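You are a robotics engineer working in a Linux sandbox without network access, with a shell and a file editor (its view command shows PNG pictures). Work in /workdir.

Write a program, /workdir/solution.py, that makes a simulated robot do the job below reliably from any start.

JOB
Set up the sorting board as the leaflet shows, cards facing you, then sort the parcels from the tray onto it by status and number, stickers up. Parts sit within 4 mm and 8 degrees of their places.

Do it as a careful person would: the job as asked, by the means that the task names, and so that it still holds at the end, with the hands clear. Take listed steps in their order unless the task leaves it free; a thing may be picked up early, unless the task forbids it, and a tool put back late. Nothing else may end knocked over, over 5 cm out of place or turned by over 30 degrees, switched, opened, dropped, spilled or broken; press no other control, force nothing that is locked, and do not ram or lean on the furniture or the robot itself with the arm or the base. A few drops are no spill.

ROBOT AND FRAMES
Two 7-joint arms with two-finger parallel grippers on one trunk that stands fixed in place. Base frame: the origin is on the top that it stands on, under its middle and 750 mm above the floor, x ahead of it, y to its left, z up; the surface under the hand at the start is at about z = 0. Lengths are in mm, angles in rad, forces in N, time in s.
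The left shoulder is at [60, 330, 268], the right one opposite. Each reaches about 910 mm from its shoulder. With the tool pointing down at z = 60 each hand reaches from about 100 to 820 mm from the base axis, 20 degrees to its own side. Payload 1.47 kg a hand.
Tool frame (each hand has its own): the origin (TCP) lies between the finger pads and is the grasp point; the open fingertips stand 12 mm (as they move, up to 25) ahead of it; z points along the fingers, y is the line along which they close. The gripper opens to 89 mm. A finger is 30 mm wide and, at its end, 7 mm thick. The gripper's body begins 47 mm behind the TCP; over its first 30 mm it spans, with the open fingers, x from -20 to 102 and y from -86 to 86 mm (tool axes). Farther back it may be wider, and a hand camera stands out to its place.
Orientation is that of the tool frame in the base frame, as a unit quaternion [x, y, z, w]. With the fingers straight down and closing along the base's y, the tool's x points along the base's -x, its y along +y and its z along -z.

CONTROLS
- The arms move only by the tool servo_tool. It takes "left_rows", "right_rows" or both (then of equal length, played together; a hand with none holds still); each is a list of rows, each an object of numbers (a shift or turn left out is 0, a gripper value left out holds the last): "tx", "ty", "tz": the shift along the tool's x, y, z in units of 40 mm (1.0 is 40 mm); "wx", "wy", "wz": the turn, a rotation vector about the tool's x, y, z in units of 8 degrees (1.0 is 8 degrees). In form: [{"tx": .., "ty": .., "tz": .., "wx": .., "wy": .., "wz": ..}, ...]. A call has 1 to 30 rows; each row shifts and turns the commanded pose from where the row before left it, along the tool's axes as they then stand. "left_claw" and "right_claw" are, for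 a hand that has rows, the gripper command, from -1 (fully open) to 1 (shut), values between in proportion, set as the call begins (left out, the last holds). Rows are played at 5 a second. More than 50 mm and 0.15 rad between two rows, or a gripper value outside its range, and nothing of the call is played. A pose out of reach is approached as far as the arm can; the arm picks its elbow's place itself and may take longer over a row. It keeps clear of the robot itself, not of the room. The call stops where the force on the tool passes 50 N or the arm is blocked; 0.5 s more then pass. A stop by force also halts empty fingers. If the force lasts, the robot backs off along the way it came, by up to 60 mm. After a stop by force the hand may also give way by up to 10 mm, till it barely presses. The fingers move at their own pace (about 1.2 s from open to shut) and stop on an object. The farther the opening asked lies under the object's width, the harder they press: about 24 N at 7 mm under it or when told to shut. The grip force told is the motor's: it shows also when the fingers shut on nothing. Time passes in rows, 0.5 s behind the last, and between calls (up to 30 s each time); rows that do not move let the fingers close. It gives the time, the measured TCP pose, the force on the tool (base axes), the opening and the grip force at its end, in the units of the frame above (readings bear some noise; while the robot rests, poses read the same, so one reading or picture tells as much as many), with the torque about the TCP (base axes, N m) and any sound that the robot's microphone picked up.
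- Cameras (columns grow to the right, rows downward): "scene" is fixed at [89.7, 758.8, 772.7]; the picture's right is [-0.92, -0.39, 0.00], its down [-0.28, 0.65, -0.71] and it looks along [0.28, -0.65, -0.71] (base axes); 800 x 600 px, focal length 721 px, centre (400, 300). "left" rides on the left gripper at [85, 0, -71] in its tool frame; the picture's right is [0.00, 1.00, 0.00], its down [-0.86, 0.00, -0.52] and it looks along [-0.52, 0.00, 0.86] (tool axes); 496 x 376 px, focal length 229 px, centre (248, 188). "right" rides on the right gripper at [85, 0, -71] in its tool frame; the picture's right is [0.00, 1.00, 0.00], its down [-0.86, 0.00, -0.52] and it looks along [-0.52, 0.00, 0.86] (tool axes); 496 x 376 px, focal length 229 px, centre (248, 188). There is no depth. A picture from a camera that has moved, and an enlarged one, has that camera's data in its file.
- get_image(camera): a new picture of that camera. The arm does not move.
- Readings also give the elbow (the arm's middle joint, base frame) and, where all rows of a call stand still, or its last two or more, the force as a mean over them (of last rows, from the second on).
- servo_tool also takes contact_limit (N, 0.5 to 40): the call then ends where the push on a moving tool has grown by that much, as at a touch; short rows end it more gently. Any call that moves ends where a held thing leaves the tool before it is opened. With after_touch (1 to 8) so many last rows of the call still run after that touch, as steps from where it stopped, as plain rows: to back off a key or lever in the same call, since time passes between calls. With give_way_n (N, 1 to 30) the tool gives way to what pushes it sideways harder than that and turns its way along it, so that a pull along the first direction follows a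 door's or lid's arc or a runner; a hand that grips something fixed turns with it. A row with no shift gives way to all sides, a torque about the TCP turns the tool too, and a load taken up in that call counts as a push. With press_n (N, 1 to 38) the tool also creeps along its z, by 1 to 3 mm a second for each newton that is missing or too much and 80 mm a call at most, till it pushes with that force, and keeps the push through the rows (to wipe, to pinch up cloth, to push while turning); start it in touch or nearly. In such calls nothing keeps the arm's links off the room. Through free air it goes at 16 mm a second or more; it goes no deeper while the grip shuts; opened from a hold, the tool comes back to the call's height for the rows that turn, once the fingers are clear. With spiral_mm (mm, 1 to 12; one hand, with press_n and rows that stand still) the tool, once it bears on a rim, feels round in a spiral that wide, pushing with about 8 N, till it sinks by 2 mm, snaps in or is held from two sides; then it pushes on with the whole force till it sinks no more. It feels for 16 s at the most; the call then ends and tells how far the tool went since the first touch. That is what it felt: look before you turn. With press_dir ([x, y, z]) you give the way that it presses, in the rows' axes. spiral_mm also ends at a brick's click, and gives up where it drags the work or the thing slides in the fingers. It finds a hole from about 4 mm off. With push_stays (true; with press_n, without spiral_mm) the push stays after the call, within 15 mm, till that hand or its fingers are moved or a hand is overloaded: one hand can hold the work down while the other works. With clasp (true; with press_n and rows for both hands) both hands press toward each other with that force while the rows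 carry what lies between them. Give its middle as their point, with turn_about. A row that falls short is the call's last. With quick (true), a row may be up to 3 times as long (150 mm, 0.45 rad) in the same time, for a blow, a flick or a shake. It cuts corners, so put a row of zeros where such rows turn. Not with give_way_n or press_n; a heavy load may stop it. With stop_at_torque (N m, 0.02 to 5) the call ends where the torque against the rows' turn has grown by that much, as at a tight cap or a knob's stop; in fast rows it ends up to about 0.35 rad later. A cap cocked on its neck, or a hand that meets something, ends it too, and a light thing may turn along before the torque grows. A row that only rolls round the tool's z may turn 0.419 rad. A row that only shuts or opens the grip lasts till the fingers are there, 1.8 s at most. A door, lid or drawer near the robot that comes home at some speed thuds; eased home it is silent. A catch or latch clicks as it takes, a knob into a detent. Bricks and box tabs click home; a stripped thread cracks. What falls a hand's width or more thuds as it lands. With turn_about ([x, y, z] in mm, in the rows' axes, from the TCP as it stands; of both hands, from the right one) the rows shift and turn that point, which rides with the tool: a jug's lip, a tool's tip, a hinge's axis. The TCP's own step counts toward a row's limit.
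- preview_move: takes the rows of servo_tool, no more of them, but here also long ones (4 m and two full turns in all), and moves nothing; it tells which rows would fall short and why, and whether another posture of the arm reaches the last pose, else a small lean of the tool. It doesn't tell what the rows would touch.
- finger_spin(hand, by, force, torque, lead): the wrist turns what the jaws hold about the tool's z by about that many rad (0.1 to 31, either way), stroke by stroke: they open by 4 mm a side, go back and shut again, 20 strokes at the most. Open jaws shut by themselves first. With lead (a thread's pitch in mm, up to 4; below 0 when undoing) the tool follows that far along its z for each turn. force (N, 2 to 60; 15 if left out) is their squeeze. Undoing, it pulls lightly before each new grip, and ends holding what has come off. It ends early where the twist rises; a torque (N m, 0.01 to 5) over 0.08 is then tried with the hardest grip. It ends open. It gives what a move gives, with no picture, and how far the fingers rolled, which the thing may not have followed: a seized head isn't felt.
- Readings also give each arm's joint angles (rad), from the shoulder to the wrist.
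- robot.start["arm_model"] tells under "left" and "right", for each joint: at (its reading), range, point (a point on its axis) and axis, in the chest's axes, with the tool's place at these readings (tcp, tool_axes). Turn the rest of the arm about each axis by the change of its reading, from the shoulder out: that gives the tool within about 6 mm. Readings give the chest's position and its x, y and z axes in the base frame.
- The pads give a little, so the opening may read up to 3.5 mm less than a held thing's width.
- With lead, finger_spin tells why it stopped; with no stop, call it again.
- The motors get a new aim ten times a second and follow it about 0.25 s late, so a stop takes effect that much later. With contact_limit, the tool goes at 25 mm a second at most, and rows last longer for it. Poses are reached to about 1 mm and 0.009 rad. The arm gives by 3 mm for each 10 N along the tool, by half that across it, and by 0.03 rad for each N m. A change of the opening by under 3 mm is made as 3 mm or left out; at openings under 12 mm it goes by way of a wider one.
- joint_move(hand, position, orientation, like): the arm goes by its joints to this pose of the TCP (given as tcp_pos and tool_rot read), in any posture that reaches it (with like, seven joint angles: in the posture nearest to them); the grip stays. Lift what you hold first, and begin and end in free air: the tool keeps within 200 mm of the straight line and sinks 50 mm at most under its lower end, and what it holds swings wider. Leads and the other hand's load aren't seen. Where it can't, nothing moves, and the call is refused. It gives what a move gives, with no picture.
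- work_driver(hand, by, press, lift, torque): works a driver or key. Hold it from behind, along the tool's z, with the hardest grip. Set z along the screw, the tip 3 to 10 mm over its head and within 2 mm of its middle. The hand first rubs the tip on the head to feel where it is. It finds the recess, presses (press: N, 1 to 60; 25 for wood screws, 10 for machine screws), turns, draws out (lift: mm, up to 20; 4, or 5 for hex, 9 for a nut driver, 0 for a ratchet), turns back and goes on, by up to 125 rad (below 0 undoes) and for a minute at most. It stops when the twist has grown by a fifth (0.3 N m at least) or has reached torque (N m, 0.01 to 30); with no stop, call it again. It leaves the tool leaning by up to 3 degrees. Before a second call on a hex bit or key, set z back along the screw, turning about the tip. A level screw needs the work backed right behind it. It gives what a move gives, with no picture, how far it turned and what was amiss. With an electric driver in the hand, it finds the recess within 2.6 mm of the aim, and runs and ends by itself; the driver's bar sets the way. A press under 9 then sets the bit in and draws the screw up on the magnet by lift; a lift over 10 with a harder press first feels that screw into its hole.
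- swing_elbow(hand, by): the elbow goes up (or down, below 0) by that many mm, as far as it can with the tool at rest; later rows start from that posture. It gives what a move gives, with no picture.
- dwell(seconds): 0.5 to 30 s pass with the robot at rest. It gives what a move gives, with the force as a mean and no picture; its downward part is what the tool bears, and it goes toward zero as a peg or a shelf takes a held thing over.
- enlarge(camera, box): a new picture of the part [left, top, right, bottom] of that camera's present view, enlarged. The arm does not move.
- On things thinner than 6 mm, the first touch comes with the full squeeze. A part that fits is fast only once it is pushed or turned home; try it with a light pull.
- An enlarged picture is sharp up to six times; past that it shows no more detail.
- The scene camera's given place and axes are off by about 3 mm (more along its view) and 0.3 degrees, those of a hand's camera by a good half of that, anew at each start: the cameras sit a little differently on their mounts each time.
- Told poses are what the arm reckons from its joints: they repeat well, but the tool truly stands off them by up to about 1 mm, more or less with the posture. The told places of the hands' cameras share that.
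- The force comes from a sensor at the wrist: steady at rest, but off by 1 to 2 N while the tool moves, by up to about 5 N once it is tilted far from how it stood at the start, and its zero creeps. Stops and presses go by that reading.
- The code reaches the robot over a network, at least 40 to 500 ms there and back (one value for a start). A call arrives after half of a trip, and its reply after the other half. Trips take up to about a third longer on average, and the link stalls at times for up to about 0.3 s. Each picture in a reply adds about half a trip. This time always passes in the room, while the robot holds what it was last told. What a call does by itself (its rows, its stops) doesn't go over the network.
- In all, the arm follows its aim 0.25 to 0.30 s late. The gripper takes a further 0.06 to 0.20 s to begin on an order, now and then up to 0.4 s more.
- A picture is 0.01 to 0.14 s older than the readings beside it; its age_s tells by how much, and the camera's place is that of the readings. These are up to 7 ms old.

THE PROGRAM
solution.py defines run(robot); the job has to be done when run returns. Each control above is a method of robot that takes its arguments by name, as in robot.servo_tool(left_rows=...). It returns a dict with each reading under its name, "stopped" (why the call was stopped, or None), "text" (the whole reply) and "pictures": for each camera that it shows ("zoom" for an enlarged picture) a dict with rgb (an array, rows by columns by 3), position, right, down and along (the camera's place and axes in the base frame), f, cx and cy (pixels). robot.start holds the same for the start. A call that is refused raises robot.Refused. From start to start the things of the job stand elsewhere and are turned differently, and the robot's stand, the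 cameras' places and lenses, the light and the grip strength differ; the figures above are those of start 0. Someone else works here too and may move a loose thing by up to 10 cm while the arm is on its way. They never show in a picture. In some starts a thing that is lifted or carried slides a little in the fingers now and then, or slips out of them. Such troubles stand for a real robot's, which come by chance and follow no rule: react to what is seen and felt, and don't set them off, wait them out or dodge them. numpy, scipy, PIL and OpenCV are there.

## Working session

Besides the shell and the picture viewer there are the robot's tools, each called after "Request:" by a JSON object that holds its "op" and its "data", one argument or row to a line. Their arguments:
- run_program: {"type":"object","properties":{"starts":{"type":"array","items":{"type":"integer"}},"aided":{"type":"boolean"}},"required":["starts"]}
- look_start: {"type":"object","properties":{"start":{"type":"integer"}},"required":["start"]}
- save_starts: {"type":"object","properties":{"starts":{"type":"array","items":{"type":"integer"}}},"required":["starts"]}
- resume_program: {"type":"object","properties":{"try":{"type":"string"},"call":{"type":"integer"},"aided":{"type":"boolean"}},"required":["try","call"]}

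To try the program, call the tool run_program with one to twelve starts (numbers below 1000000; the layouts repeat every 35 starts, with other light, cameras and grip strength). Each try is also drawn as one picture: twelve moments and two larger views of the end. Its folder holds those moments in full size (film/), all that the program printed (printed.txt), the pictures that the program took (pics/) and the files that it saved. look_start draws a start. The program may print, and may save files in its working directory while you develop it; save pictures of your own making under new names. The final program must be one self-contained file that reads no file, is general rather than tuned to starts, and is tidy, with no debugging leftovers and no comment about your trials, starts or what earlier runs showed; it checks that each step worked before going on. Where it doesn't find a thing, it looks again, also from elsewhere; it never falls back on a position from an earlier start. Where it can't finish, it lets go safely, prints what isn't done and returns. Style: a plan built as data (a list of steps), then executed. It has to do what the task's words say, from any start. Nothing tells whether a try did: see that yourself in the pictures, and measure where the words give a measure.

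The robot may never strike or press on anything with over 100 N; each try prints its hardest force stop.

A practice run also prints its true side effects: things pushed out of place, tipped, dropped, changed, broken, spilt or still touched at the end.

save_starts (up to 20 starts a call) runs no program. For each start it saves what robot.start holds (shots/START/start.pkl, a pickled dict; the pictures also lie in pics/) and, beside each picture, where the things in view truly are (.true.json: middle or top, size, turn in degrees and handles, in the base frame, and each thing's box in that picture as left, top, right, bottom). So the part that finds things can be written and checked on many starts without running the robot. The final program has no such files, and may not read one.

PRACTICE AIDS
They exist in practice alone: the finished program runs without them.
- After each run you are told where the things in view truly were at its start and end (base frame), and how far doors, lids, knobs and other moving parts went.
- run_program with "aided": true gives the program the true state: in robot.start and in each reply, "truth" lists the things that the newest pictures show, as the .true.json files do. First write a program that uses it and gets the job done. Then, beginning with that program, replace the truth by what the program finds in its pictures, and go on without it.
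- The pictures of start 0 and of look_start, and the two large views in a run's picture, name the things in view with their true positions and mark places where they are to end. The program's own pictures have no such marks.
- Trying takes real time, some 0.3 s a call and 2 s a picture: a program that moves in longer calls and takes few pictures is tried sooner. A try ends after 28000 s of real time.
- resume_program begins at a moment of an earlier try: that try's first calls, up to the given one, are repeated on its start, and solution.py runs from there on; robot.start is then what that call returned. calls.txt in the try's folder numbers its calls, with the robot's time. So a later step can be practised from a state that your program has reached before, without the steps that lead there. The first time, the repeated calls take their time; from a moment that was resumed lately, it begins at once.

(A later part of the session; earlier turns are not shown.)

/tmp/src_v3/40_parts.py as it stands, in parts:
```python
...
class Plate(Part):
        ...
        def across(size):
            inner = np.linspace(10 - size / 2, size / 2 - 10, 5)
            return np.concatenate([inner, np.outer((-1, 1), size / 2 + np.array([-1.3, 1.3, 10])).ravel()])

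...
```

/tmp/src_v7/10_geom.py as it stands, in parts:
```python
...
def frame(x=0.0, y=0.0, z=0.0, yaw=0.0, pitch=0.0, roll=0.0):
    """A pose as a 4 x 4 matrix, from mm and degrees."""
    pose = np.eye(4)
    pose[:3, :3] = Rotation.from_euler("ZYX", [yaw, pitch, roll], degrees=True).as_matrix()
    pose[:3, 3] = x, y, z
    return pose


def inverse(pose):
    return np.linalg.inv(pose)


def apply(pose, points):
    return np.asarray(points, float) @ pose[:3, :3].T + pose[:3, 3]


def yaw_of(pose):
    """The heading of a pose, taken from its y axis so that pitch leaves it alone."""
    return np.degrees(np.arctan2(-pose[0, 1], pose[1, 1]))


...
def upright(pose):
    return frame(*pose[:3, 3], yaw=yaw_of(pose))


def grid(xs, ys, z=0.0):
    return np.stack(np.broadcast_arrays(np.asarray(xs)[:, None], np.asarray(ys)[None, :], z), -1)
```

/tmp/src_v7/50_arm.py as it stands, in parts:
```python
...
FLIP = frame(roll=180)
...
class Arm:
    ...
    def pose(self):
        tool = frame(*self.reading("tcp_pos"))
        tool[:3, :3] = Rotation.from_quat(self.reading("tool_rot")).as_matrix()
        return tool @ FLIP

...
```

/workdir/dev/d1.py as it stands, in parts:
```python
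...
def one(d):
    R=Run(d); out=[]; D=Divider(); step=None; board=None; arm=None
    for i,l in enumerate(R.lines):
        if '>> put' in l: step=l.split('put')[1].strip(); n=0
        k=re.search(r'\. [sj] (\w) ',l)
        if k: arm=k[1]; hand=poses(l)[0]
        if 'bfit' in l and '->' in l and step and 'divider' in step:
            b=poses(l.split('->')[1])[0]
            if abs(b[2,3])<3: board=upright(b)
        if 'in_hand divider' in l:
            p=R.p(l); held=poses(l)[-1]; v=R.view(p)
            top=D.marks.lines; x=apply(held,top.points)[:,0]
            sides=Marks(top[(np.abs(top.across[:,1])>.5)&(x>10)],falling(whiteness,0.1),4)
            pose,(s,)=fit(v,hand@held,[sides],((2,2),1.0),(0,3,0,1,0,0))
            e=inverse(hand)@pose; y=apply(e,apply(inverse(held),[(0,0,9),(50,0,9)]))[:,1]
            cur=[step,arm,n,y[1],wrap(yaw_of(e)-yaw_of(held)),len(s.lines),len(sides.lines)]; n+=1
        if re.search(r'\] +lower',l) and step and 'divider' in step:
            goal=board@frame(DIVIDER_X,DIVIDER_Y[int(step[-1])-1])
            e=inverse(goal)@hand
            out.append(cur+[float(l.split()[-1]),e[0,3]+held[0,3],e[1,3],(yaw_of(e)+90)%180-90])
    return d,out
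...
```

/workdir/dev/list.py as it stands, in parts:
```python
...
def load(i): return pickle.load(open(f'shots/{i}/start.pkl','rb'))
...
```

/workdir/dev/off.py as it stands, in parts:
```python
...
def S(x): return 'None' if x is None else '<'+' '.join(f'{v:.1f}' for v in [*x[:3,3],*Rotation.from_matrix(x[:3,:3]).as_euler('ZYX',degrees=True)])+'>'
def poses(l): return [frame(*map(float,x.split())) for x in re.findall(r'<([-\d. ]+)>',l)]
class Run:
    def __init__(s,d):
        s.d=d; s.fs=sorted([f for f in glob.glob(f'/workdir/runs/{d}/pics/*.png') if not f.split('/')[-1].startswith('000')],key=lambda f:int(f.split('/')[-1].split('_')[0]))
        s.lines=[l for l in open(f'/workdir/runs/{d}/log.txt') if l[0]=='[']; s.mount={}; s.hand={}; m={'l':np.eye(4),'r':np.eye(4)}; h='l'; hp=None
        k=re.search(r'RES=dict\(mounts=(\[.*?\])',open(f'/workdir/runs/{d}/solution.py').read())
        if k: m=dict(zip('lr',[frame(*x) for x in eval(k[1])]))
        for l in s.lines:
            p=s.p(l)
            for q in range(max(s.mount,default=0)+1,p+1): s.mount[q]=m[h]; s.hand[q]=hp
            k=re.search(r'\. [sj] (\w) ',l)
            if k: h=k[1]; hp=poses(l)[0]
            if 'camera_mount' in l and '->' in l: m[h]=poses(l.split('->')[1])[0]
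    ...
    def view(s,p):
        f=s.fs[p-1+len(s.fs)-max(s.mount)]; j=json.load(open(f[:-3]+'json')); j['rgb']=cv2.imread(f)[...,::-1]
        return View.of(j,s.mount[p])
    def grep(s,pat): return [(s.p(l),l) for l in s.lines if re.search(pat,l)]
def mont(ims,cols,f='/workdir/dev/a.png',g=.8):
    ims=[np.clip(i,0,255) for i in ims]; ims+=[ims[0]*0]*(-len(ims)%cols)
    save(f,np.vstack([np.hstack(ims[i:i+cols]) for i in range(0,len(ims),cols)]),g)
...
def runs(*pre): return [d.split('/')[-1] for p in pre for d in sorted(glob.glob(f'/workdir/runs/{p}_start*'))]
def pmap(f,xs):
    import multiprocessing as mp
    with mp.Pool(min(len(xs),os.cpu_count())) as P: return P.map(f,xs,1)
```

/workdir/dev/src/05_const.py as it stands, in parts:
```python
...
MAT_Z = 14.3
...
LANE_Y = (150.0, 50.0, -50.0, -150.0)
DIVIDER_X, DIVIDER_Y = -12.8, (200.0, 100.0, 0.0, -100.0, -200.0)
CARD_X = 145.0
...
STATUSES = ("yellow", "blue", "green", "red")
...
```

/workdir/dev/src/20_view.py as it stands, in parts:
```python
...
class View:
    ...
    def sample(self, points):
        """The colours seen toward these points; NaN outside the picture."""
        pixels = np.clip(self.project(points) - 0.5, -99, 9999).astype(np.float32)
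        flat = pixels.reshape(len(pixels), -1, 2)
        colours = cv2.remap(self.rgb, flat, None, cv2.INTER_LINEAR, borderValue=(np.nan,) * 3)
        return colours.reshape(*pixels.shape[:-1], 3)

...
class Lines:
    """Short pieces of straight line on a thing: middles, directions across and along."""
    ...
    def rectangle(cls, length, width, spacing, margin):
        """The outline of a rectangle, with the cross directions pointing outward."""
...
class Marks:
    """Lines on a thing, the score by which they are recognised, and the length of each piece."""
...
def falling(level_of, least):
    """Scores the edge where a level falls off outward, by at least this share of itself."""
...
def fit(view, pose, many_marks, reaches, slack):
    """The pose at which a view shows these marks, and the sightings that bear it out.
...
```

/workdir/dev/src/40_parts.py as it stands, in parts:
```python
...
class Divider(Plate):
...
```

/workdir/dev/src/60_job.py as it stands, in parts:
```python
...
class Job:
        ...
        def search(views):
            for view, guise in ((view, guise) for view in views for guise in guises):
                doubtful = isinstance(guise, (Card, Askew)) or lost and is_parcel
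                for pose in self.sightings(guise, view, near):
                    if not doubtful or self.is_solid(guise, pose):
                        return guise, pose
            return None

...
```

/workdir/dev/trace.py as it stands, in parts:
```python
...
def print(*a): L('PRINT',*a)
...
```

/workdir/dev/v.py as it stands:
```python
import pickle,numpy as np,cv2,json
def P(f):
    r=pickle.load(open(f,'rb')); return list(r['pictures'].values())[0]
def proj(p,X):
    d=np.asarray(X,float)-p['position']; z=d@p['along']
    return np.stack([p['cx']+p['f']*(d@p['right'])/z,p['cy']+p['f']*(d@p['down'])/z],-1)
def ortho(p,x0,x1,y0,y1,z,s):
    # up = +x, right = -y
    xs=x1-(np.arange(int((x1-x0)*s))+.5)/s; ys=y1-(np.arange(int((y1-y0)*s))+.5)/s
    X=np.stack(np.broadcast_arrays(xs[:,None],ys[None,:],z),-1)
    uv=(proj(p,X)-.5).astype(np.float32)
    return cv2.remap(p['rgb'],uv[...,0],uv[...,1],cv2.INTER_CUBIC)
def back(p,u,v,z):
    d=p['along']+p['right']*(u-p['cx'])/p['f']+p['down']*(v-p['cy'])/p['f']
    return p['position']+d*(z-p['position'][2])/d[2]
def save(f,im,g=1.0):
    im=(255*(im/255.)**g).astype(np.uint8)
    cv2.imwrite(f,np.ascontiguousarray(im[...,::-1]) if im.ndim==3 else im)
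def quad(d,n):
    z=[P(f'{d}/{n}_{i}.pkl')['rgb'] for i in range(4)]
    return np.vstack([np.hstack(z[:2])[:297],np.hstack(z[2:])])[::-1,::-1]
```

```bash
cd /workdir/dev; cat > d2.py <<'E'
from off import *
def one(d):
    R=Run(d); out=[]; D=Divider()
    for i,l in enumerate(R.lines):
        k=re.search(r'\. [sj] (\w) ',l)
        if k: arm=k[1]; hand=poses(l)[0]
        if 'in_hand divider' in l:
            p=R.p(l); held=poses(l)[-1]; v=R.view(p); o=[]
            for sp,lo,hi,sl,least in ((11.6,10,99,(0,3,0,0,0,0),.1),(4,10,99,(0,3,0,0,0,0),.1),(4,-15,99,(0,3,0,0,0,0),.2),(4,-15,99,(0,3,5,0,0,0),.2),(11.6,-300,99,(0,3,5,0,0,0),.2),(11.6,-300,99,(0,3,0,0,0,0),.2),(11.6,-20,99,(0,3,0,0,0,0),.2),(2,-12,12,(0,3,5,0,0,0),.2)):
                top=Lines.rectangle(278,5,sp,1.6); x=apply(held,top.points)[:,0]
                sides=Marks(top[(np.abs(top.across[:,1])>.5)&(x>lo)&(x<hi)],falling(whiteness,least),2)
                pose,(s,)=fit(v,hand@held,[sides],(2.4,1.0),sl)
                o.append((inverse(hand)@pose)[1,3])
            out.append(o)
    return d,np.array(out)
res=pmap(one,runs('039','041')+['047_start30','045_start30'])
for d,out in res: print(d,np.median(out,0),out.std(0))
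print(np.mean([o.std(0) for d,o in res],0))
E
python3 d2.py; cat > d3.py <<'E'
from off import *
for d in runs(*sys.argv[1:]):
    R=Run(d); step=None; out=[]
    for l in R.lines:
        if '>> put ' in l: step=l.split('put')[1].strip(); n=0
        k=re.search(r'\. [sj] (\w) ',l)
        if k: arm=k[1]; hand=poses(l)[0]
        if not step or 'card' not in step: continue
        if 'bfit' in l and '->' in l:
            b=poses(l.split('->')[1])[0]
            if abs(b[2,3])<3: board=upright(b)
        if 'in_hand' in l: held=poses(l)[-1]; none='NONE' in l
        if re.search(r'\] +lower',l):
            goal=board@frame(CARD_X,LANE_Y[STATUSES.index(step.split()[0])],MAT_Z,yaw=90)
            e=inverse(goal)@hand@held@frame(z=-70)
            out.append((step,arm,S(held),'NONE'*none,'foot',S(e),l.split()[-1],'***'*(float(l.split()[-1])>8)))
    if any(o[-1] for o in out):
        print(d)
        for o in out: print('  ',*o)
E
python3 d3.py 039 041
```

```text
039_start140 [-0.07 -0.06 -0.   -0.2  -0.08  0.07 -0.09 -0.11] [0.14 0.15 0.15 0.24 0.22 0.27 0.27 0.46]
039_start141 [ 0.09  0.06  0.1   0.07  0.13  0.07  0.09 -0.57] [0.11 0.11 0.1  0.32 0.09 0.11 0.1  0.37]
039_start142 [0.38 0.37 0.37 0.42 0.32 0.32 0.39 0.  ] [0.07 0.07 0.07 0.09 0.12 0.08 0.07 0.56]
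039_start143 [-1.12 -1.12 -1.14 -1.28 -1.07 -0.94 -1.14 -1.18] [0.18 0.16 0.15 0.14 0.13 0.17 0.15 0.11]
039_start144 [0.29 0.28 0.3  0.49 0.54 0.33 0.32 0.26] [0.17 0.17 0.18 0.17 0.12 0.17 0.18 0.4 ]
039_start145 [ 0.06  0.05  0.05  0.07  0.18  0.1   0.07 -0.06] [0.1  0.1  0.11 0.06 0.07 0.15 0.15 0.33]
039_start146 [0.68 0.68 0.67 0.64 0.69 0.72 0.67 0.65] [0.15 0.15 0.16 0.16 0.16 0.18 0.15 0.18]
039_start147 [0.62 0.59 0.59 0.17 0.36 0.7  0.61 0.3 ] [0.17 0.18 0.18 0.18 0.2  0.19 0.19 0.19]
039_start148 [-0.3  -0.22 -0.29 -0.39 -0.26 -0.14 -0.28 -0.76] [0.22 0.22 0.2  0.18 0.22 0.18 0.16 0.59]
039_start151 [-0.61 -0.61 -0.6  -0.52 -0.54 -0.65 -0.61 -0.53] [0.11 0.13 0.14 0.13 0.14 0.14 0.11 0.22]
039_start167 [0.2  0.14 0.19 0.15 0.12 0.1  0.16 0.02] [0.07 0.06 0.1  0.05 0.06 0.1  0.12 0.48]
039_start169 [-0.58 -0.53 -0.52 -0.57 -0.39 -0.48 -0.57 -0.75] [0.19 0.2  0.19 0.18 0.18 0.18 0.17 0.22]
041_start170 [0.21 0.2  0.2  0.46 0.22 0.15 0.2  0.1 ] [0.48 0.33 0.28 0.22 0.16 0.19 0.31 0.56]
041_start171 [-0.06 -0.06 -0.07 -0.15  0.11  0.13 -0.11 -0.63] [0.13 0.17 0.16 0.15 0.12 0.16 0.14 0.39]
041_start172 [1.09 1.05 0.98 1.02 0.92 0.95 1.04 0.39] [0.18 0.15 0.18 0.15 0.16 0.15 0.19 0.42]
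041_start173 [-0.1  -0.1  -0.1  -0.11  0.12 -0.11 -0.14 -0.08] [0.08 0.07 0.07 0.44 0.17 0.08 0.08 0.53]
041_start174 [-0.87 -0.87 -0.84 -0.64 -0.72 -0.8  -0.76 -0.66] [0.18 0.17 0.16 0.14 0.19 0.18 0.17 0.16]
041_start181 [0.88 0.88 0.89 0.78 0.8  0.91 0.88 0.54] [0.19 0.16 0.13 0.17 0.15 0.14 0.13 0.91]
041_start182 [0.32 0.3  0.3  0.51 0.54 0.41 0.31 0.53] [0.16 0.16 0.15 0.14 0.12 0.16 0.16 0.16]
041_start186 [1.16 1.14 1.17 1.28 1.22 1.11 1.12 1.27] [0.19 0.2  0.2  0.22 0.23 0.21 0.17 0.46]
041_start189 [-1.32 -1.34 -1.51 -1.43 -1.05 -1.12 -1.39 -1.29] [0.44 0.41 0.45 0.13 0.23 0.37 0.47 0.33]
041_start199 [-0.37 -0.36 -0.34 -0.33 -0.31 -0.27 -0.31 -0.45] [0.08 0.08 0.08 0.08 0.07 0.11 0.07 0.27]
041_start202 [-1.34 -1.33 -1.35 -1.35 -1.02 -1.17 -1.36 -1.22] [0.17 0.15 0.15 0.14 0.13 0.11 0.15 0.11]
041_start204 [-0.36 -0.41 -0.4  -0.44 -0.43 -0.34 -0.36 -0.54] [0.15 0.13 0.13 0.1  0.09 0.08 0.13 0.08]
047_start30 [1.73 1.71 1.73 1.92 1.95 1.82 1.79 1.68] [0.17 0.17 0.17 0.72 0.63 0.16 0.18 0.41]
045_start30 [1.91 1.89 1.92 2.   2.03 1.9  1.94 1.72] [0.22 0.23 0.22 0.56 0.15 0.24 0.23 0.59]
[0.17 0.16 0.16 0.2  0.17 0.16 0.17 0.37]
039_start142
   yellow card r <0.5 1.0 8.2 0.1 -0.2 0.2>  foot <0.8 -0.2 -0.2 -0.4 0.0 0.0> -0.30 
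   blue card r <-0.7 0.9 7.1 -0.1 -0.2 -0.2>  foot <0.8 -0.7 -0.2 -0.3 -0.1 -0.0> -0.51 
   green card r <-0.1 0.9 7.4 0.1 -0.1 0.2>  foot <-0.4 -0.7 -0.8 -0.1 0.0 0.0> -0.92 
   red card r <0.7 1.3 9.0 -0.3 0.1 0.1>  foot <-0.3 -0.7 16.8 0.2 -0.1 0.3> 16.52 ***
   red card r <0.4 1.2 8.8 -0.4 0.1 0.1>  foot <0.9 -0.4 16.4 -0.3 -0.1 0.0> 16.10 ***
   red card r <0.6 1.2 9.0 -0.4 0.1 0.1>  foot <2.2 0.2 -0.2 0.3 -0.0 0.0> -0.39 
039_start143
   yellow card r <-0.5 0.1 7.2 -0.4 -0.1 -0.0>  foot <0.1 -0.3 15.6 0.3 0.1 -0.1> 15.71 ***
   yellow card r <-0.4 -0.1 7.2 -0.3 -0.1 0.0>  foot <1.6 -0.9 15.7 0.1 -0.3 -0.1> 15.70 ***
   yellow card r <-0.7 0.1 7.2 -0.3 0.0 0.0>  foot <3.5 -0.4 15.4 -0.4 -0.2 -0.1> 15.40 ***
   yellow card r <-0.4 0.3 7.3 -0.3 -0.1 0.0>  foot <-3.1 -0.3 15.4 -0.1 0.1 0.1> 15.40 ***
   yellow card r <-0.4 -0.0 7.3 -0.4 0.0 0.0>  foot <-0.4 0.4 3.5 -0.3 0.1 -0.2> 2.90 
   blue card r <0.0 -0.5 6.1 -0.2 0.0 0.2>  foot <-0.2 -0.4 -0.4 0.2 -0.1 0.0> -0.38 
   green card r <-0.6 -0.3 6.5 -0.1 0.1 0.0>  foot <0.4 -1.0 -0.6 -0.1 0.3 -0.5> -0.74 
   red card r <0.8 -0.0 10.4 -0.2 -0.1 -0.1>  foot <-0.2 -0.2 0.1 0.3 0.2 0.2> -0.00 
039_start147
   yellow card r <-1.6 -0.4 5.8 0.0 -0.1 0.2>  foot <0.7 0.2 -0.5 0.2 -0.3 0.1> -0.62 
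   blue card r <1.4 -0.6 7.4 0.0 0.2 0.0>  foot <-1.1 -0.1 -0.4 0.0 -0.0 0.1> -0.49 
   blue card r <1.3 -0.6 7.3 0.0 0.0 0.5>  foot <0.2 -0.2 17.0 0.3 0.0 -0.0> 16.69 ***
   blue card r <1.2 -0.2 7.5 0.0 0.1 0.5>  foot <0.3 0.3 16.7 -0.1 -0.0 -0.1> 16.44 ***
   blue card r <1.6 -0.4 7.3 -0.1 -0.0 0.5>  foot <2.2 0.5 16.6 0.2 -0.0 0.0> 16.39 ***
   blue card r <1.1 -0.4 7.3 0.0 0.0 0.5>  foot <-2.1 -0.6 17.2 -0.1 -0.2 0.0> 17.04 ***
   blue card r <1.6 -0.5 7.2 0.0 0.0 0.5>  foot <0.3 1.5 -0.3 0.0 -0.2 0.2> -0.44 
   green card r <0.6 0.6 7.0 180.0 0.3 0.1>  foot <-0.3 -0.5 16.2 -0.0 -0.2 0.1> 16.54 ***
   green card r <0.2 1.0 7.0 -179.9 0.3 0.1>  foot <-0.2 -0.4 -0.3 -0.2 0.0 -0.1> -0.27 
   red card r <0.7 1.0 9.0 179.9 -0.1 0.0>  foot <0.7 -0.1 -0.3 -0.4 -0.3 0.2> -0.33 
039_start151
   yellow card r <1.6 0.8 8.0 180.0 0.2 -0.1>  foot <0.0 0.5 -0.5 0.1 -0.0 -0.0> -0.22 
   blue card r <1.0 0.6 5.6 -179.8 -0.2 -0.1>  foot <1.1 -0.8 15.8 0.3 0.0 -0.2> 16.04 ***
   blue card r <1.1 0.7 5.6 179.9 -0.2 -0.1>  foot <-0.1 -0.9 16.4 0.2 0.1 -0.3> 16.47 ***
   blue card r <0.7 0.7 5.3 -179.9 -0.1 -0.1>  foot <1.5 -0.9 -0.8 0.0 0.0 -0.2> -0.80 
   green card r <-0.5 0.7 4.8 -180.0 -0.1 0.0>  foot <-0.6 -0.1 -0.6 0.0 0.2 0.0> -0.16 
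   red card r <2.3 0.5 10.2 -179.8 -0.4 0.2>  foot <-0.1 0.8 -0.5 -0.2 -0.2 0.3> -0.26 
041_start170
   yellow card r <-0.4 -0.6 6.8 0.1 -0.1 0.0>  foot <0.1 -0.1 0.2 -0.1 0.1 0.1> 0.10 
   blue card r <-0.4 -0.6 6.0 0.2 0.0 -0.1>  foot <-0.0 -0.8 16.0 -0.4 0.2 -0.2> 15.95 ***
   blue card r <-0.3 -0.5 5.3 0.2 0.0 -0.1>  foot <-0.7 -0.6 -1.0 -0.3 0.0 -0.3> -0.96 
   green card r <-1.0 -0.3 4.9 -0.0 -0.5 0.1>  foot <1.0 -0.2 14.9 0.2 -0.2 -0.1> 14.94 ***
   green card r <-1.1 -0.3 5.1 -0.1 -0.6 0.1>  foot <-0.5 -0.5 -0.5 0.1 0.2 -0.0> -0.46 
   red card r <0.1 1.4 9.5 -179.9 0.7 -0.1>  foot <-0.1 -0.8 -0.6 0.3 0.1 -0.0> -0.59 
041_start172
   yellow card r <0.2 0.8 7.3 0.2 -0.5 0.0>  foot <0.2 -0.0 0.0 -0.1 -0.3 0.1> -0.50 
   blue card r <-0.9 0.6 2.0 0.1 -0.6 0.1>  foot <-0.3 -0.8 16.2 -0.2 0.0 -0.2> 15.96 ***
   blue card r <-1.0 0.8 2.0 0.2 -0.7 0.1>  foot <0.3 -0.5 -0.6 0.0 -0.1 -0.2> -0.58 
   green card r <0.1 1.0 8.8 0.2 -0.3 0.1>  foot <0.1 -0.4 -0.4 0.1 -0.2 0.2> -0.70 
   red card r <0.2 -0.6 9.2 -179.6 0.1 -0.1>  foot <-0.9 0.0 -1.0 0.1 -0.1 -0.2> -0.57 
041_start186
   yellow card r <-0.3 -0.0 -12.4 179.7 -2.4 0.3>  foot <-0.3 0.1 14.9 0.3 0.4 -0.2> 15.07 ***
   yellow card r <-0.1 0.0 -11.8 179.8 -2.3 0.3>  foot <0.6 0.2 0.0 0.0 -0.2 -0.0> 0.15 
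   blue card r <-1.6 -0.1 2.9 179.9 0.0 0.0>  foot <-0.0 0.8 -0.1 -0.3 0.1 0.3> 0.03 
   green card r <-1.3 0.0 1.2 180.0 0.1 0.3>  foot <-1.1 -0.5 15.6 -0.1 -0.2 -0.2> 15.83 ***
   green card r <-1.1 -0.2 1.3 -179.9 0.0 0.3>  foot <0.1 -0.7 16.2 -0.0 0.0 -0.4> 16.33 ***
   green card r <-1.3 0.4 1.4 -179.8 0.1 0.3>  foot <2.0 -0.3 -0.2 0.1 0.1 0.1> -0.27 
   red card r <-1.0 -0.1 8.2 -179.8 0.5 0.3>  foot <-0.4 -0.3 15.8 -0.1 0.0 0.2> 16.04 ***
   red card r <-0.8 0.1 8.5 179.9 0.4 0.3>  foot <-0.3 -0.7 -0.8 -0.3 -0.0 -0.2> -0.26 
041_start189
   yellow card r <-0.1 -0.4 7.6 -0.2 -0.2 -0.1>  foot <-0.1 -0.5 -0.4 -0.1 -0.0 -0.2> -0.02 
   blue card r <-0.6 -0.1 6.9 -0.3 -0.4 0.3>  foot <-0.1 -0.3 15.9 -0.3 0.2 -0.3> 16.25 ***
   blue card r <-0.8 -0.3 6.6 -0.3 -0.3 0.3>  foot <-0.3 -0.7 -0.7 0.1 0.2 -0.2> -0.70 
   green card r <-0.4 -0.2 7.8 180.0 0.3 0.2>  foot <1.5 -0.5 -1.3 0.2 -0.1 0.1> -1.38 
   red card r <1.2 -0.2 -9.5 -179.9 -1.5 -0.2>  foot <-0.2 -0.3 -0.5 -0.1 -0.2 -0.4> -0.78 
041_start199
   yellow card r <-0.1 0.5 7.9 0.0 0.0 0.5>  foot <0.3 -0.2 0.1 -0.1 0.0 0.2> 0.09 
   blue card r <-0.2 0.0 5.1 178.0 0.0 0.0>  foot <0.8 -1.1 16.9 -0.1 -0.2 0.0> 16.94 ***
   blue card r <-3.8 0.1 -0.8 178.1 1.5 0.0>  foot <0.2 -1.2 -4.9 -0.6 0.4 -0.2> -4.77 
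   green card r <0.1 -0.6 6.8 -179.9 0.0 0.3>  foot <-0.6 -0.5 -0.7 0.1 0.2 0.2> -0.83 
   red card r <-0.1 -1.0 7.3 180.0 0.2 0.3>  foot <0.1 0.5 -0.0 -0.5 -0.1 0.1> 0.00 
```

```bash
cd /workdir/dev; cat > d4.py <<'E'
from off import *
ims=[]
for d in ['041_start170','041_start172','039_start143','039_start147']:
    R=Run(d)
    for l in R.lines:
        k=re.search(r'\. [sj] (\w) ',l)
        if k: arm=k[1]; hand=poses(l)[0]; w=re.search(r' w ([\d.]+)',l)[1]
        if re.search('in_hand (divider|\w+ card)',l):
            v=R.view(R.p(l)); raw=v.pose@inverse(R.mount[R.p(l)])
            print(d,arm,l.split('in_hand')[1].split('<')[0],(inverse(hand)@raw)[:3,3],S(poses(l)[-1]),w)
            if 'card' in l and d.endswith(('170','172')): ims.append(v.rgb[:,180:316])
mont(ims,11)
E
python3 d4.py | head -70
```

```text
041_start170 r  divider  [86.   -0.28 70.21] <-52.9 0.0 9.1 0.0 0.0 0.0> 4.80
041_start170 r  divider  [86.08 -0.48 69.8 ] <-53.8 0.0 2.3 0.0 0.0 0.0> 4.80
041_start170 r  divider  [85.93 -0.15 70.  ] <-53.8 0.0 9.4 0.0 0.0 0.0> 4.80
041_start170 r  divider  [86.04 -0.51 70.15] <-54.1 0.0 9.3 0.0 0.0 0.0> 4.80
041_start170 r  divider  [86.3  -0.23 70.05] <-53.9 0.0 0.5 0.0 0.0 0.0> 4.80
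041_start170 r  divider  [86.16 -0.2  70.  ] <-53.0 0.0 9.0 0.0 0.0 0.0> 4.40
041_start170 r  divider  [86.24 -0.23 70.  ] <-52.9 0.0 9.8 0.0 0.0 0.0> 4.80
041_start170 r  yellow card  [84.63 -1.08 70.05] <-0.4 -0.6 6.8 0.1 -0.1 0.0> 4.80
041_start170 r  blue card  [84.91 -1.05 70.  ] <-0.4 -0.6 6.0 0.2 0.0 -0.1> 4.40
041_start170 r  blue card  [84.87 -0.88 69.5 ] <-0.3 -0.5 5.3 0.2 0.0 -0.1> 4.40
041_start170 r  green card  [84.67 -0.68 69.64] <-1.0 -0.3 4.9 -0.0 -0.5 0.1> 4.40
041_start170 r  green card  [84.44 -0.98 69.88] <-1.1 -0.3 5.1 -0.1 -0.6 0.1> 4.40
041_start170 r  red card  [85.24  1.07 70.1 ] <0.1 1.4 9.5 -179.9 0.7 -0.1> 4.80
041_start172 r  divider  [84.35  0.57 69.95] <-53.1 0.0 9.5 180.0 0.0 0.0> 4.80
041_start172 r  divider  [84.57  0.44 70.24] <-53.4 0.0 10.6 180.0 0.0 0.0> 4.80
041_start172 r  divider  [84.24  0.56 70.16] <-53.5 0.0 9.4 180.0 0.0 0.0> 4.80
041_start172 r  divider  [84.24  0.89 70.25] <-53.5 0.0 9.4 180.0 0.0 0.0> 4.80
041_start172 r  divider  [84.26  0.31 70.25] <-53.6 0.0 9.4 180.0 0.0 0.0> 4.80
041_start172 r  divider  [84.37  0.88 69.84] <-53.6 0.0 11.1 180.0 0.0 0.0> 4.80
041_start172 r  divider  [84.42  0.77 69.95] <-53.5 0.0 11.0 180.0 0.0 0.0> 4.80
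041_start172 r  divider  [84.33  0.57 70.  ] <-53.6 0.0 11.2 180.0 0.0 0.0> 4.80
041_start172 r  divider  [84.26  0.8  69.84] <-53.1 0.0 9.0 180.0 0.0 0.0> 4.80
041_start172 r  divider  [84.18  0.71 70.14] <-53.9 0.0 5.1 180.0 0.0 0.0> 4.80
041_start172 r  divider  [84.37  0.78 70.01] <-53.9 0.0 5.1 180.0 0.0 0.0> 4.80
041_start172 r  divider  [84.41  0.67 69.96] <-53.3 0.0 8.9 180.0 0.0 0.0> 4.80
041_start172 r  divider  [84.58  0.52 70.01] <-53.3 0.0 8.6 180.0 0.0 0.0> 4.40
041_start172 r  divider  [84.62  0.76 70.2 ] <-52.6 0.0 9.0 180.0 0.0 0.0> 4.80
041_start172 r  divider  [84.25  0.66 70.16] <-53.1 0.0 10.5 180.0 0.0 0.0> 4.40
041_start172 r  yellow card  [85.88  0.68 70.1 ] <0.2 0.8 7.3 0.2 -0.5 0.0> 4.40
041_start172 r  blue card  [85.81  0.33 70.05] <-0.9 0.6 2.0 0.1 -0.6 0.1> 4.80
041_start172 r  blue card  [85.72  0.75 70.16] <-1.0 0.8 2.0 0.2 -0.7 0.1> 4.80
041_start172 r  green card  [85.73  0.95 70.16] <0.1 1.0 8.8 0.2 -0.3 0.1> 4.80
041_start172 r  red card  [84.46 -0.7  70.11] <0.2 -0.6 9.2 -179.6 0.1 -0.1> 4.80
039_start143 r  divider  [85.22 -0.93 69.65] <-53.3 0.0 9.7 0.0 0.0 0.0> 4.40
039_start143 r  divider  [84.75 -1.16 70.09] <-53.6 0.0 8.7 0.0 0.0 0.0> 4.80
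039_start143 r  divider  [84.8  -0.68 69.9 ] <-54.0 0.0 9.4 0.0 0.0 0.0> 4.80
039_start143 r  divider  [85.35 -1.22 69.9 ] <-52.7 0.0 9.5 0.0 0.0 0.0> 4.80
039_start143 r  divider  [85.11 -1.07 69.79] <-53.3 0.0 9.4 0.0 0.0 0.0> 4.80
039_start143 r  divider  [85.48 -0.97 70.15] <-53.2 0.0 10.7 0.0 0.0 0.0> 4.80
039_start143 r  yellow card  [83.94 -0.06 70.07] <-0.5 0.1 7.2 -0.4 -0.1 -0.0> 4.80
039_start143 r  yellow card  [84.05 -0.32 69.95] <-0.4 -0.1 7.2 -0.3 -0.1 0.0> 4.80
039_start143 r  yellow card  [83.78 -0.01 70.01] <-0.7 0.1 7.2 -0.3 0.0 0.0> 4.80
039_start143 r  yellow card  [83.95  0.28 70.05] <-0.4 0.3 7.3 -0.3 -0.1 0.0> 4.80
039_start143 r  yellow card  [84.05 -0.22 69.95] <-0.4 -0.0 7.3 -0.4 0.0 0.0> 4.80
039_start143 r  blue card  [84.01 -0.41 70.2 ] <0.0 -0.5 6.1 -0.2 0.0 0.2> 4.80
039_start143 r  green card  [84.16 -0.13 69.71] <-0.6 -0.3 6.5 -0.1 0.1 0.0> 4.80
039_start143 r  red card  [83.91  0.08 70.25] <0.8 -0.0 10.4 -0.2 -0.1 -0.1> 4.80
039_start147 r  divider  [85.76  0.5  70.3 ] <-53.6 0.0 8.7 0.0 0.0 0.0> 4.80
039_start147 r  divider  [85.88  0.52 70.15] <-53.7 0.0 10.4 0.0 0.0 0.0> 4.80
039_start147 r  divider  [85.73  0.65 70.05] <-54.2 0.0 8.4 0.0 0.0 0.0> 4.80
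039_start147 r  divider  [85.52  0.95 70.15] <-54.4 0.0 9.7 0.0 0.0 0.0> 4.80
039_start147 r  divider  [85.78  0.45 70.35] <-54.1 0.0 8.4 0.0 0.0 0.0> 4.80
039_start147 r  divider  [86.03  0.28 70.15] <-53.3 0.0 9.3 0.0 0.0 0.0> 4.80
039_start147 r  divider  [85.65  0.54 70.16] <-53.3 0.0 8.4 0.0 0.0 0.0> 4.80
039_start147 r  yellow card  [85.63 -0.63 69.95] <-1.6 -0.4 5.8 0.0 -0.1 0.2> 4.80
039_start147 r  blue card  [85.75 -0.78 69.8 ] <1.4 -0.6 7.4 0.0 0.2 0.0> 4.80
039_start147 r  blue card  [85.42 -0.91 70.25] <1.3 -0.6 7.3 0.0 0.0 0.5> 4.80
039_start147 r  blue card  [85.45 -0.42 70.2 ] <1.2 -0.2 7.5 0.0 0.1 0.5> 4.80
039_start147 r  blue card  [85.72 -0.79 70.25] <1.6 -0.4 7.3 -0.1 -0.0 0.5> 4.80
039_start147 r  blue card  [85.21 -0.64 70.19] <1.1 -0.4 7.3 0.0 0.0 0.5> 4.80
039_start147 r  blue card  [85.72 -0.98 69.99] <1.6 -0.5 7.2 0.0 0.0 0.5> 4.80
039_start147 r  green card  [85.    0.64 70.1 ] <0.6 0.6 7.0 180.0 0.3 0.1> 4.80
039_start147 r  green card  [84.51  0.77 70.19] <0.2 1.0 7.0 -179.9 0.3 0.1> 4.80
039_start147 r  red card  [84.9   0.71 70.  ] <0.7 1.0 9.0 179.9 -0.1 0.0> 4.80/workdir/dev/d4.py:8: SyntaxWarning: invalid escape sequence '\w'
  if re.search('in_hand (divider|\w+ card)',l):
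```

View /workdir/dev/a.png

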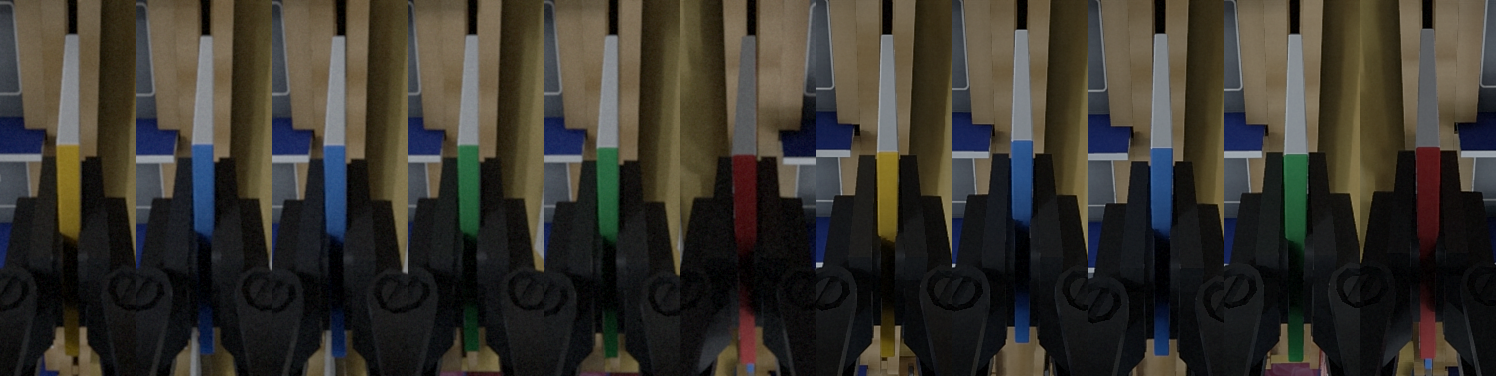

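```bash
cd /workdir/dev; cat > d5.py <<'E'
from off import *
for d in ['047_start30','041_start170','041_start172','039_start143','039_start147','041_start189','041_start202','041_start186']:
    R=Run(d); o={'l':[],'r':[]}; arm=None; seen=0; P={'l':[],'r':[]}
    for l in R.lines:
        p=R.p(l)
        if p>seen and arm:
            f=R.fs[p-1+len(R.fs)-max(R.mount)]; j=json.load(open(f[:-3]+'json'))
            e=np.array(j['position'])-apply(hand,(85,0,70))
            if np.linalg.norm(e)<5: o[arm].append(e); P[arm].append([*hand[:3,3]/300,1])
        seen=p
        k=re.search(r'\. [sj] (\w) ',l)
        if k: arm=k[1]; hand=poses(l)[0]
    for a in 'lr':
        O=np.array(o[a]); c=np.linalg.lstsq(np.array(P[a]),O,rcond=None)[0]
        print(d,a,len(O),np.median(O,0),O.std(0),(O-np.array(P[a])@c).std(0),'first',O[:8].mean(0))
import pickle
for s in (30,0,3):
    st=pickle.load(open(f'/workdir/shots/{s}/start.pkl','rb'))
    for a in ('left','right'):
        t=frame(*st[a+'_tcp_pos']); t[:3,:3]=Rotation.from_quat(st[a+'_tool_rot']).as_matrix()
        print(s,a,np.array(st['pictures'][a]['position'])-apply(t@FLIP,(85,0,70)),st[a+'_tool_rot'])
E
python3 d5.py; cat probe.py | head -30
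```

```text
047_start30 l 7 [ 0.04 -1.14  0.05] [0.29 0.62 0.11] [0.02 0.07 0.09] first [ 0.13 -0.92  0.09]
047_start30 r 154 [ 0.56  0.9  -0.01] [0.25 0.26 0.24] [0.24 0.25 0.23] first [0.67 0.96 0.08]
041_start170 l 113 [-1.18 -0.34  0.11] [0.36 0.36 0.25] [0.33 0.35 0.25] first [-1.16 -0.29  0.16]
041_start170 r 82 [ 1.04 -0.18 -0.02] [0.25 0.34 0.26] [0.24 0.3  0.25] first [ 1.16 -0.36  0.04]
041_start172 l 80 [ 0.85 -0.25  0.19] [0.37 0.42 0.29] [0.36 0.39 0.29] first [ 1.06 -0.26  0.17]
041_start172 r 143 [-0.65  0.75  0.1 ] [0.35 0.3  0.27] [0.32 0.29 0.26] first [-0.6   0.7   0.13]
039_start143 l 113 [-0.66  0.8   0.14] [0.33 0.29 0.26] [0.31 0.29 0.25] first [-0.64  0.79  0.21]
039_start143 r 86 [ 0.19 -0.92  0.06] [0.3  0.27 0.23] [0.3  0.24 0.23] first [ 0.26 -1.02  0.16]
039_start147 l 57 [-0.44 -0.75  0.17] [0.27 0.3  0.41] [0.23 0.28 0.37] first [-0.47 -0.67  0.36]
039_start147 r 156 [0.64 0.44 0.15] [0.25 0.25 0.25] [0.24 0.25 0.25] first [0.7  0.39 0.06]
041_start189 l 62 [-0.72  0.76  0.15] [0.31 0.41 0.22] [0.26 0.35 0.2 ] first [-0.7   0.84  0.25]
041_start189 r 135 [ 0.15 -0.96  0.05] [0.21 0.26 0.22] [0.21 0.25 0.22] first [ 0.23 -0.98  0.07]
041_start202 l 119 [-0.58  0.92  0.1 ] [0.33 0.32 0.23] [0.33 0.27 0.22] first [-0.51  1.    0.22]
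041_start202 r 65 [ 0.09 -0.92 -0.02] [0.23 0.28 0.23] [0.21 0.24 0.22] first [-0.05 -0.98 -0.04]
041_start186 l 116 [0.47 0.91 0.18] [0.37 0.29 0.25] [0.36 0.28 0.23] first [0.84 1.09 0.3 ]
041_start186 r 87 [-0.96 -0.37  0.  ] [0.22 0.28 0.24] [0.22 0.26 0.2 ] first [-0.95 -0.37 -0.06]
30 left [-0.3 -0.9  0.1] [0.0, 1.0, 0.0, 0.0]
30 right [0.76 1.34 0.13] [0.002, 1.0, 0.002, -0.001]
0 left [ 0.46 -0.02  0.13] [0.0, 1.0, 0.002, -0.001]
0 right [-0.6   0.26  0.6 ] [0.0, 1.0, -0.001, 0.0]
3 left [-0.6 -0.3  0.5] [0.0, 1.0, 0.0, 0.0]
3 right [0.8 0.6 0.4] [0.0, 1.0, 0.0, 0.0]

def _exec(self):
    import re
    rob=self.robot
    def prev(arm,goals):
        poses=[arm.pose]+goals; rows=[]
        for b,a in zip(poses,poses[1:]):
            ch=inverse(b@FLIP)@a@FLIP
            v=[*ch[:3,3]/40,*Rotation.from_matrix(ch[:3,:3]).as_rotvec(degrees=True)/8]
            rows.append(dict(zip(("tx","ty","tz","wx","wy","wz"),map(float,v))))
        t=rob.r.preview_move(**{arm.side+'_rows':rows})['text']; m=re.search(r'row (\d+)',t)
        if not m: return None
        return int(m[1])-1,re.search(r'\(row \d+: ([^;]*)',t)[1].replace('the arm would meet ','').replace(' at its end (1 is at the shoulder)','')
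    arm=self.left; self.park(self.right)
    for ang in (-40,0,40):
        d=np.array([np.cos(np.radians(ang)),np.sin(np.radians(ang))])
        arm.swing_to(frame(*(arm.shoulder[:2]+290*d),230))
        for lean in (0,7,14):
            out=[]
            for z in (33,60,100,150):
                rs=(260,*range(235,90,-5)); r=prev(arm,[frame(*(arm.shoulder[:2]+r*d),z,0,lean) for r in rs])
                out.append(r and (rs[r[0]],r[1],round(arm.strain(frame(*(arm.shoulder[:2]+rs[r[0]]*d),z,0,lean)))))
            L('OWN',ang,lean,out)
    arm,other=self.right,self.left
    for goal,like in ((frame(350,450,360),[0,-.2,-.4,2.1,0,1.2,-.4]),(frame(350,450,360),[.6,-.2,-1,2.1,0,1.2,-.4]),(frame(450,480,400),[.3,0,-.7,1.7,0,1.5,-.4])):
        self.park(arm)
        other.state=rob.joint_move(hand='left',position=goal[:3,3].tolist(),like=like,orientation=Rotation.from_matrix((goal@FLIP)[:3,:3]).as_quat().tolist())
        arm.swing_to(frame(330,60,230))
        for z in (45,100,150):
            out=[]
```

```bash
cd /workdir; cat > solution.py <<'E'
import numpy as np
def run(robot):
    r=robot.servo_tool(left_rows=[{"tx":0.5}]); print(r['left_tcp_pos'],r['left_tool_rot'],list(r['pictures']))
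    for r in (robot.get_image(camera="left"),robot.enlarge(camera="left",box=[100,100,200,200])):
        print({k:v for k,v in r.items() if k not in('pictures','text')}); print({k:v['position'] for k,v in r['pictures'].items()})
    raise SystemError("probe only")
E
```

```text
(no output)
```

Request:
{"op": "run_program", "data": {
  "starts": [30]
}}

```text
start 30: the program crashed; ended at 1 s after 3 calls; force stops 0; side effects: none; picture: runs/049_start30/film.png
truly, at the start (base frame, mm): sorting board middle [364.0, -94.0, 16.0], turned -88.0 degrees; short divider middle [298.0, -366.0, 31.0], turned -87.0 degrees; short divider middle [300.0, -400.0, 31.0], turned -87.0 degrees; short divider middle [302.0, -434.0, 31.0], turned -87.0 degrees; short divider middle [304.0, -468.0, 31.0], turned -87.0 degrees; short divider middle [306.0, -502.0, 31.0], turned -87.0 degrees; lane card middle [509.0, -466.0, 43.0], turned -87.0 degrees; lane card middle [466.0, -381.0, 43.0], turned -87.0 degrees; lane card middle [504.0, -379.0, 43.0], turned -87.0 degrees; lane card middle [471.0, -469.0, 43.0], turned -87.0 degrees; small parcel middle [461.0, 193.0, 25.0], turned -91.0 degrees; small parcel middle [249.0, 349.0, 22.0], turned -86.0 degrees; small parcel middle [249.0, 193.0, 28.0], turned -91.0 degrees; small parcel middle [461.0, 271.0, 25.0], turned -94.0 degrees; small parcel middle [461.0, 427.0, 21.0], turned -93.0 degrees; small parcel middle [355.0, 349.0, 27.0], turned -88.0 degrees
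truly, at the end (base frame, mm): sorting board middle [364.0, -94.0, 16.0], turned -88.0 degrees; short divider middle [298.0, -366.0, 31.0], turned -87.0 degrees; short divider middle [300.0, -400.0, 31.0], turned -87.0 degrees; short divider middle [302.0, -434.0, 31.0], turned -87.0 degrees; short divider middle [304.0, -468.0, 31.0], turned -87.0 degrees; short divider middle [306.0, -502.0, 31.0], turned -87.0 degrees; lane card middle [509.0, -466.0, 43.0], turned -87.0 degrees; lane card middle [466.0, -381.0, 43.0], turned -87.0 degrees; lane card middle [504.0, -379.0, 43.0], turned -87.0 degrees; lane card middle [471.0, -469.0, 43.0], turned -87.0 degrees; small parcel middle [461.0, 193.0, 25.0], turned -91.0 degrees; small parcel middle [249.0, 349.0, 22.0], turned -86.0 degrees; small parcel middle [249.0, 193.0, 28.0], turned -91.0 degrees; small parcel middle [461.0, 271.0, 25.0], turned -94.0 degrees; small parcel middle [461.0, 427.0, 21.0], turned -93.0 degrees; small parcel middle [355.0, 349.0, 27.0], turned -88.0 degrees
[357.3, 105.0, 321.9] [0.0, 1.0, 0.0, 0.0] []
{'stopped': None, 'taken': ''}
{'left': array([271.9, 103.6, 392.5])}
{'stopped': None, '3.76 times; it has an f, cx and cy of its own': ''}
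{'zoom': array([272.1, 103.5, 392.5])}
Traceback (most recent call last):
  File "solution.py", line 6, in run
    raise SystemError("probe only")
SystemError: probe only
```

```bash
cd /workdir/dev; cat > d6.py <<'E'
from off import *
A={'card':[],'divider':[]}
for d in runs('039','041'):
    R=Run(d); step=None; hands=[]
    for l in R.lines:
        if '>> put ' in l: step=l.split('put')[1].strip(); n=0
        k=re.search(r'\. [sj] (\w) ',l)
        if k: arm=k[1]; hands.append(poses(l)[0])
        if not step or 'parcel' in step: continue
        if 'bfit' in l and '->' in l:
            b=poses(l.split('->')[1])[0]
            if abs(b[2,3])<3: board=upright(b)
        if 'in_hand' in l: held=poses(l)[-1]
        if re.search(r'\] +lower',l):
            n+=1
            if n>2: continue
            kind='card' if 'card' in step else 'divider'
            goal=board@(frame(CARD_X,LANE_Y[STATUSES.index(step.split()[0])]) if kind=='card' else frame(DIVIDER_X,DIVIDER_Y[int(step[-1])-1]))
            e=[apply(h@held,(0,0,-70 if kind=='card' else -45))[:2]-goal[:2,3] for h in hands[-3:]]
            if np.abs(e).max()<5: A[kind].append([*np.ravel(e),float(l.split()[-1]),yaw_of(board)])
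for k,a in A.items():
    a=np.array(a)
    for name,m in (('ok',(a[:,6]<3)&(a[:,7]<45)),('part',(a[:,6]>3)&(a[:,6]<12)&(a[:,7]<45)),('fail',(a[:,6]>12)&(a[:,7]<45)),('turned ok',(a[:,6]<3)&(a[:,7]>45)),('turned fail',(a[:,6]>3)&(a[:,7]>45))):
        if m.sum(): print(k,name,m.sum(),a[m].mean(0),a[m].std(0))
# slot position
out=[]
for d in runs('039','041'):
    R=Run(d)
    for p,l in R.grep('camera_mount.*->'):
        m,b=poses(l.split('->')[1])
        for q in (p-5,p-4,p):
            v=R.view(q); v=replace(v,pose=v.pose@inverse(R.mount[q])@m)
            xs=np.arange(135,155,.1)
            pr=np.nanmean(v.sample(apply(b,grid(xs,np.r_[25:75:1.,-75:-25:1.],32))),axis=(1,2))
            if np.isnan(pr).any(): continue
            g=np.gradient(pr); out.append((xs[g.argmin()],xs[g.argmax()]))
print(len(out),np.median(out,0),np.std(out,0))
E
python3 d6.py 2>/dev/null
```

```text
card ok 78 [-0.21  0.05 -0.04  0.04  0.27  0.1  -0.34  0.26] [0.49 0.45 0.48 0.44 0.38 0.56 0.87 1.95]
card fail 12 [-0.77 -0.07  0.42  0.13  0.49  0.33 16.14 -0.48] [0.48 0.44 0.53 0.47 0.37 0.58 0.52 1.56]
card turned ok 14 [-0.31  0.04 -0.15 -0.16 -0.06 -0.08 -0.37 91.33] [0.38 0.52 0.54 0.53 0.46 0.5  0.26 0.89]
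card turned fail 6 [ 0.06 -0.48  0.18  0.58  0.09  0.53 15.96 92.37] [0.24 0.37 0.44 0.44 0.68 0.33 0.45 0.05]
divider ok 92 [-0.21 -0.07  0.11  0.04  0.32  0.24 -0.27  0.33] [0.45 0.49 0.47 0.41 0.49 0.41 0.68 1.98]
divider part 13 [-0.27 -0.04  0.12 -0.04  0.11  0.28  7.75  0.26] [0.36 0.42 0.53 0.42 0.49 0.38 2.11 1.68]
divider fail 12 [-0.1  -0.13  0.08 -0.12  0.42  0.12 18.19 -1.26] [0.52 0.44 0.74 0.41 0.42 0.55 7.7  0.95]
divider turned ok 20 [-0.18 -0.1   0.01  0.21  0.09  0.62 -0.49 91.47] [0.56 0.45 0.44 0.35 0.36 0.69 0.9  0.89]
divider turned fail 1 [-0.56  1.01  0.74  0.01  0.89  0.74 16.16 92.3 ] [0. 0. 0. 0. 0. 0. 0. 0.]
124 [141.4 147.3] [0.43 0.59]
```

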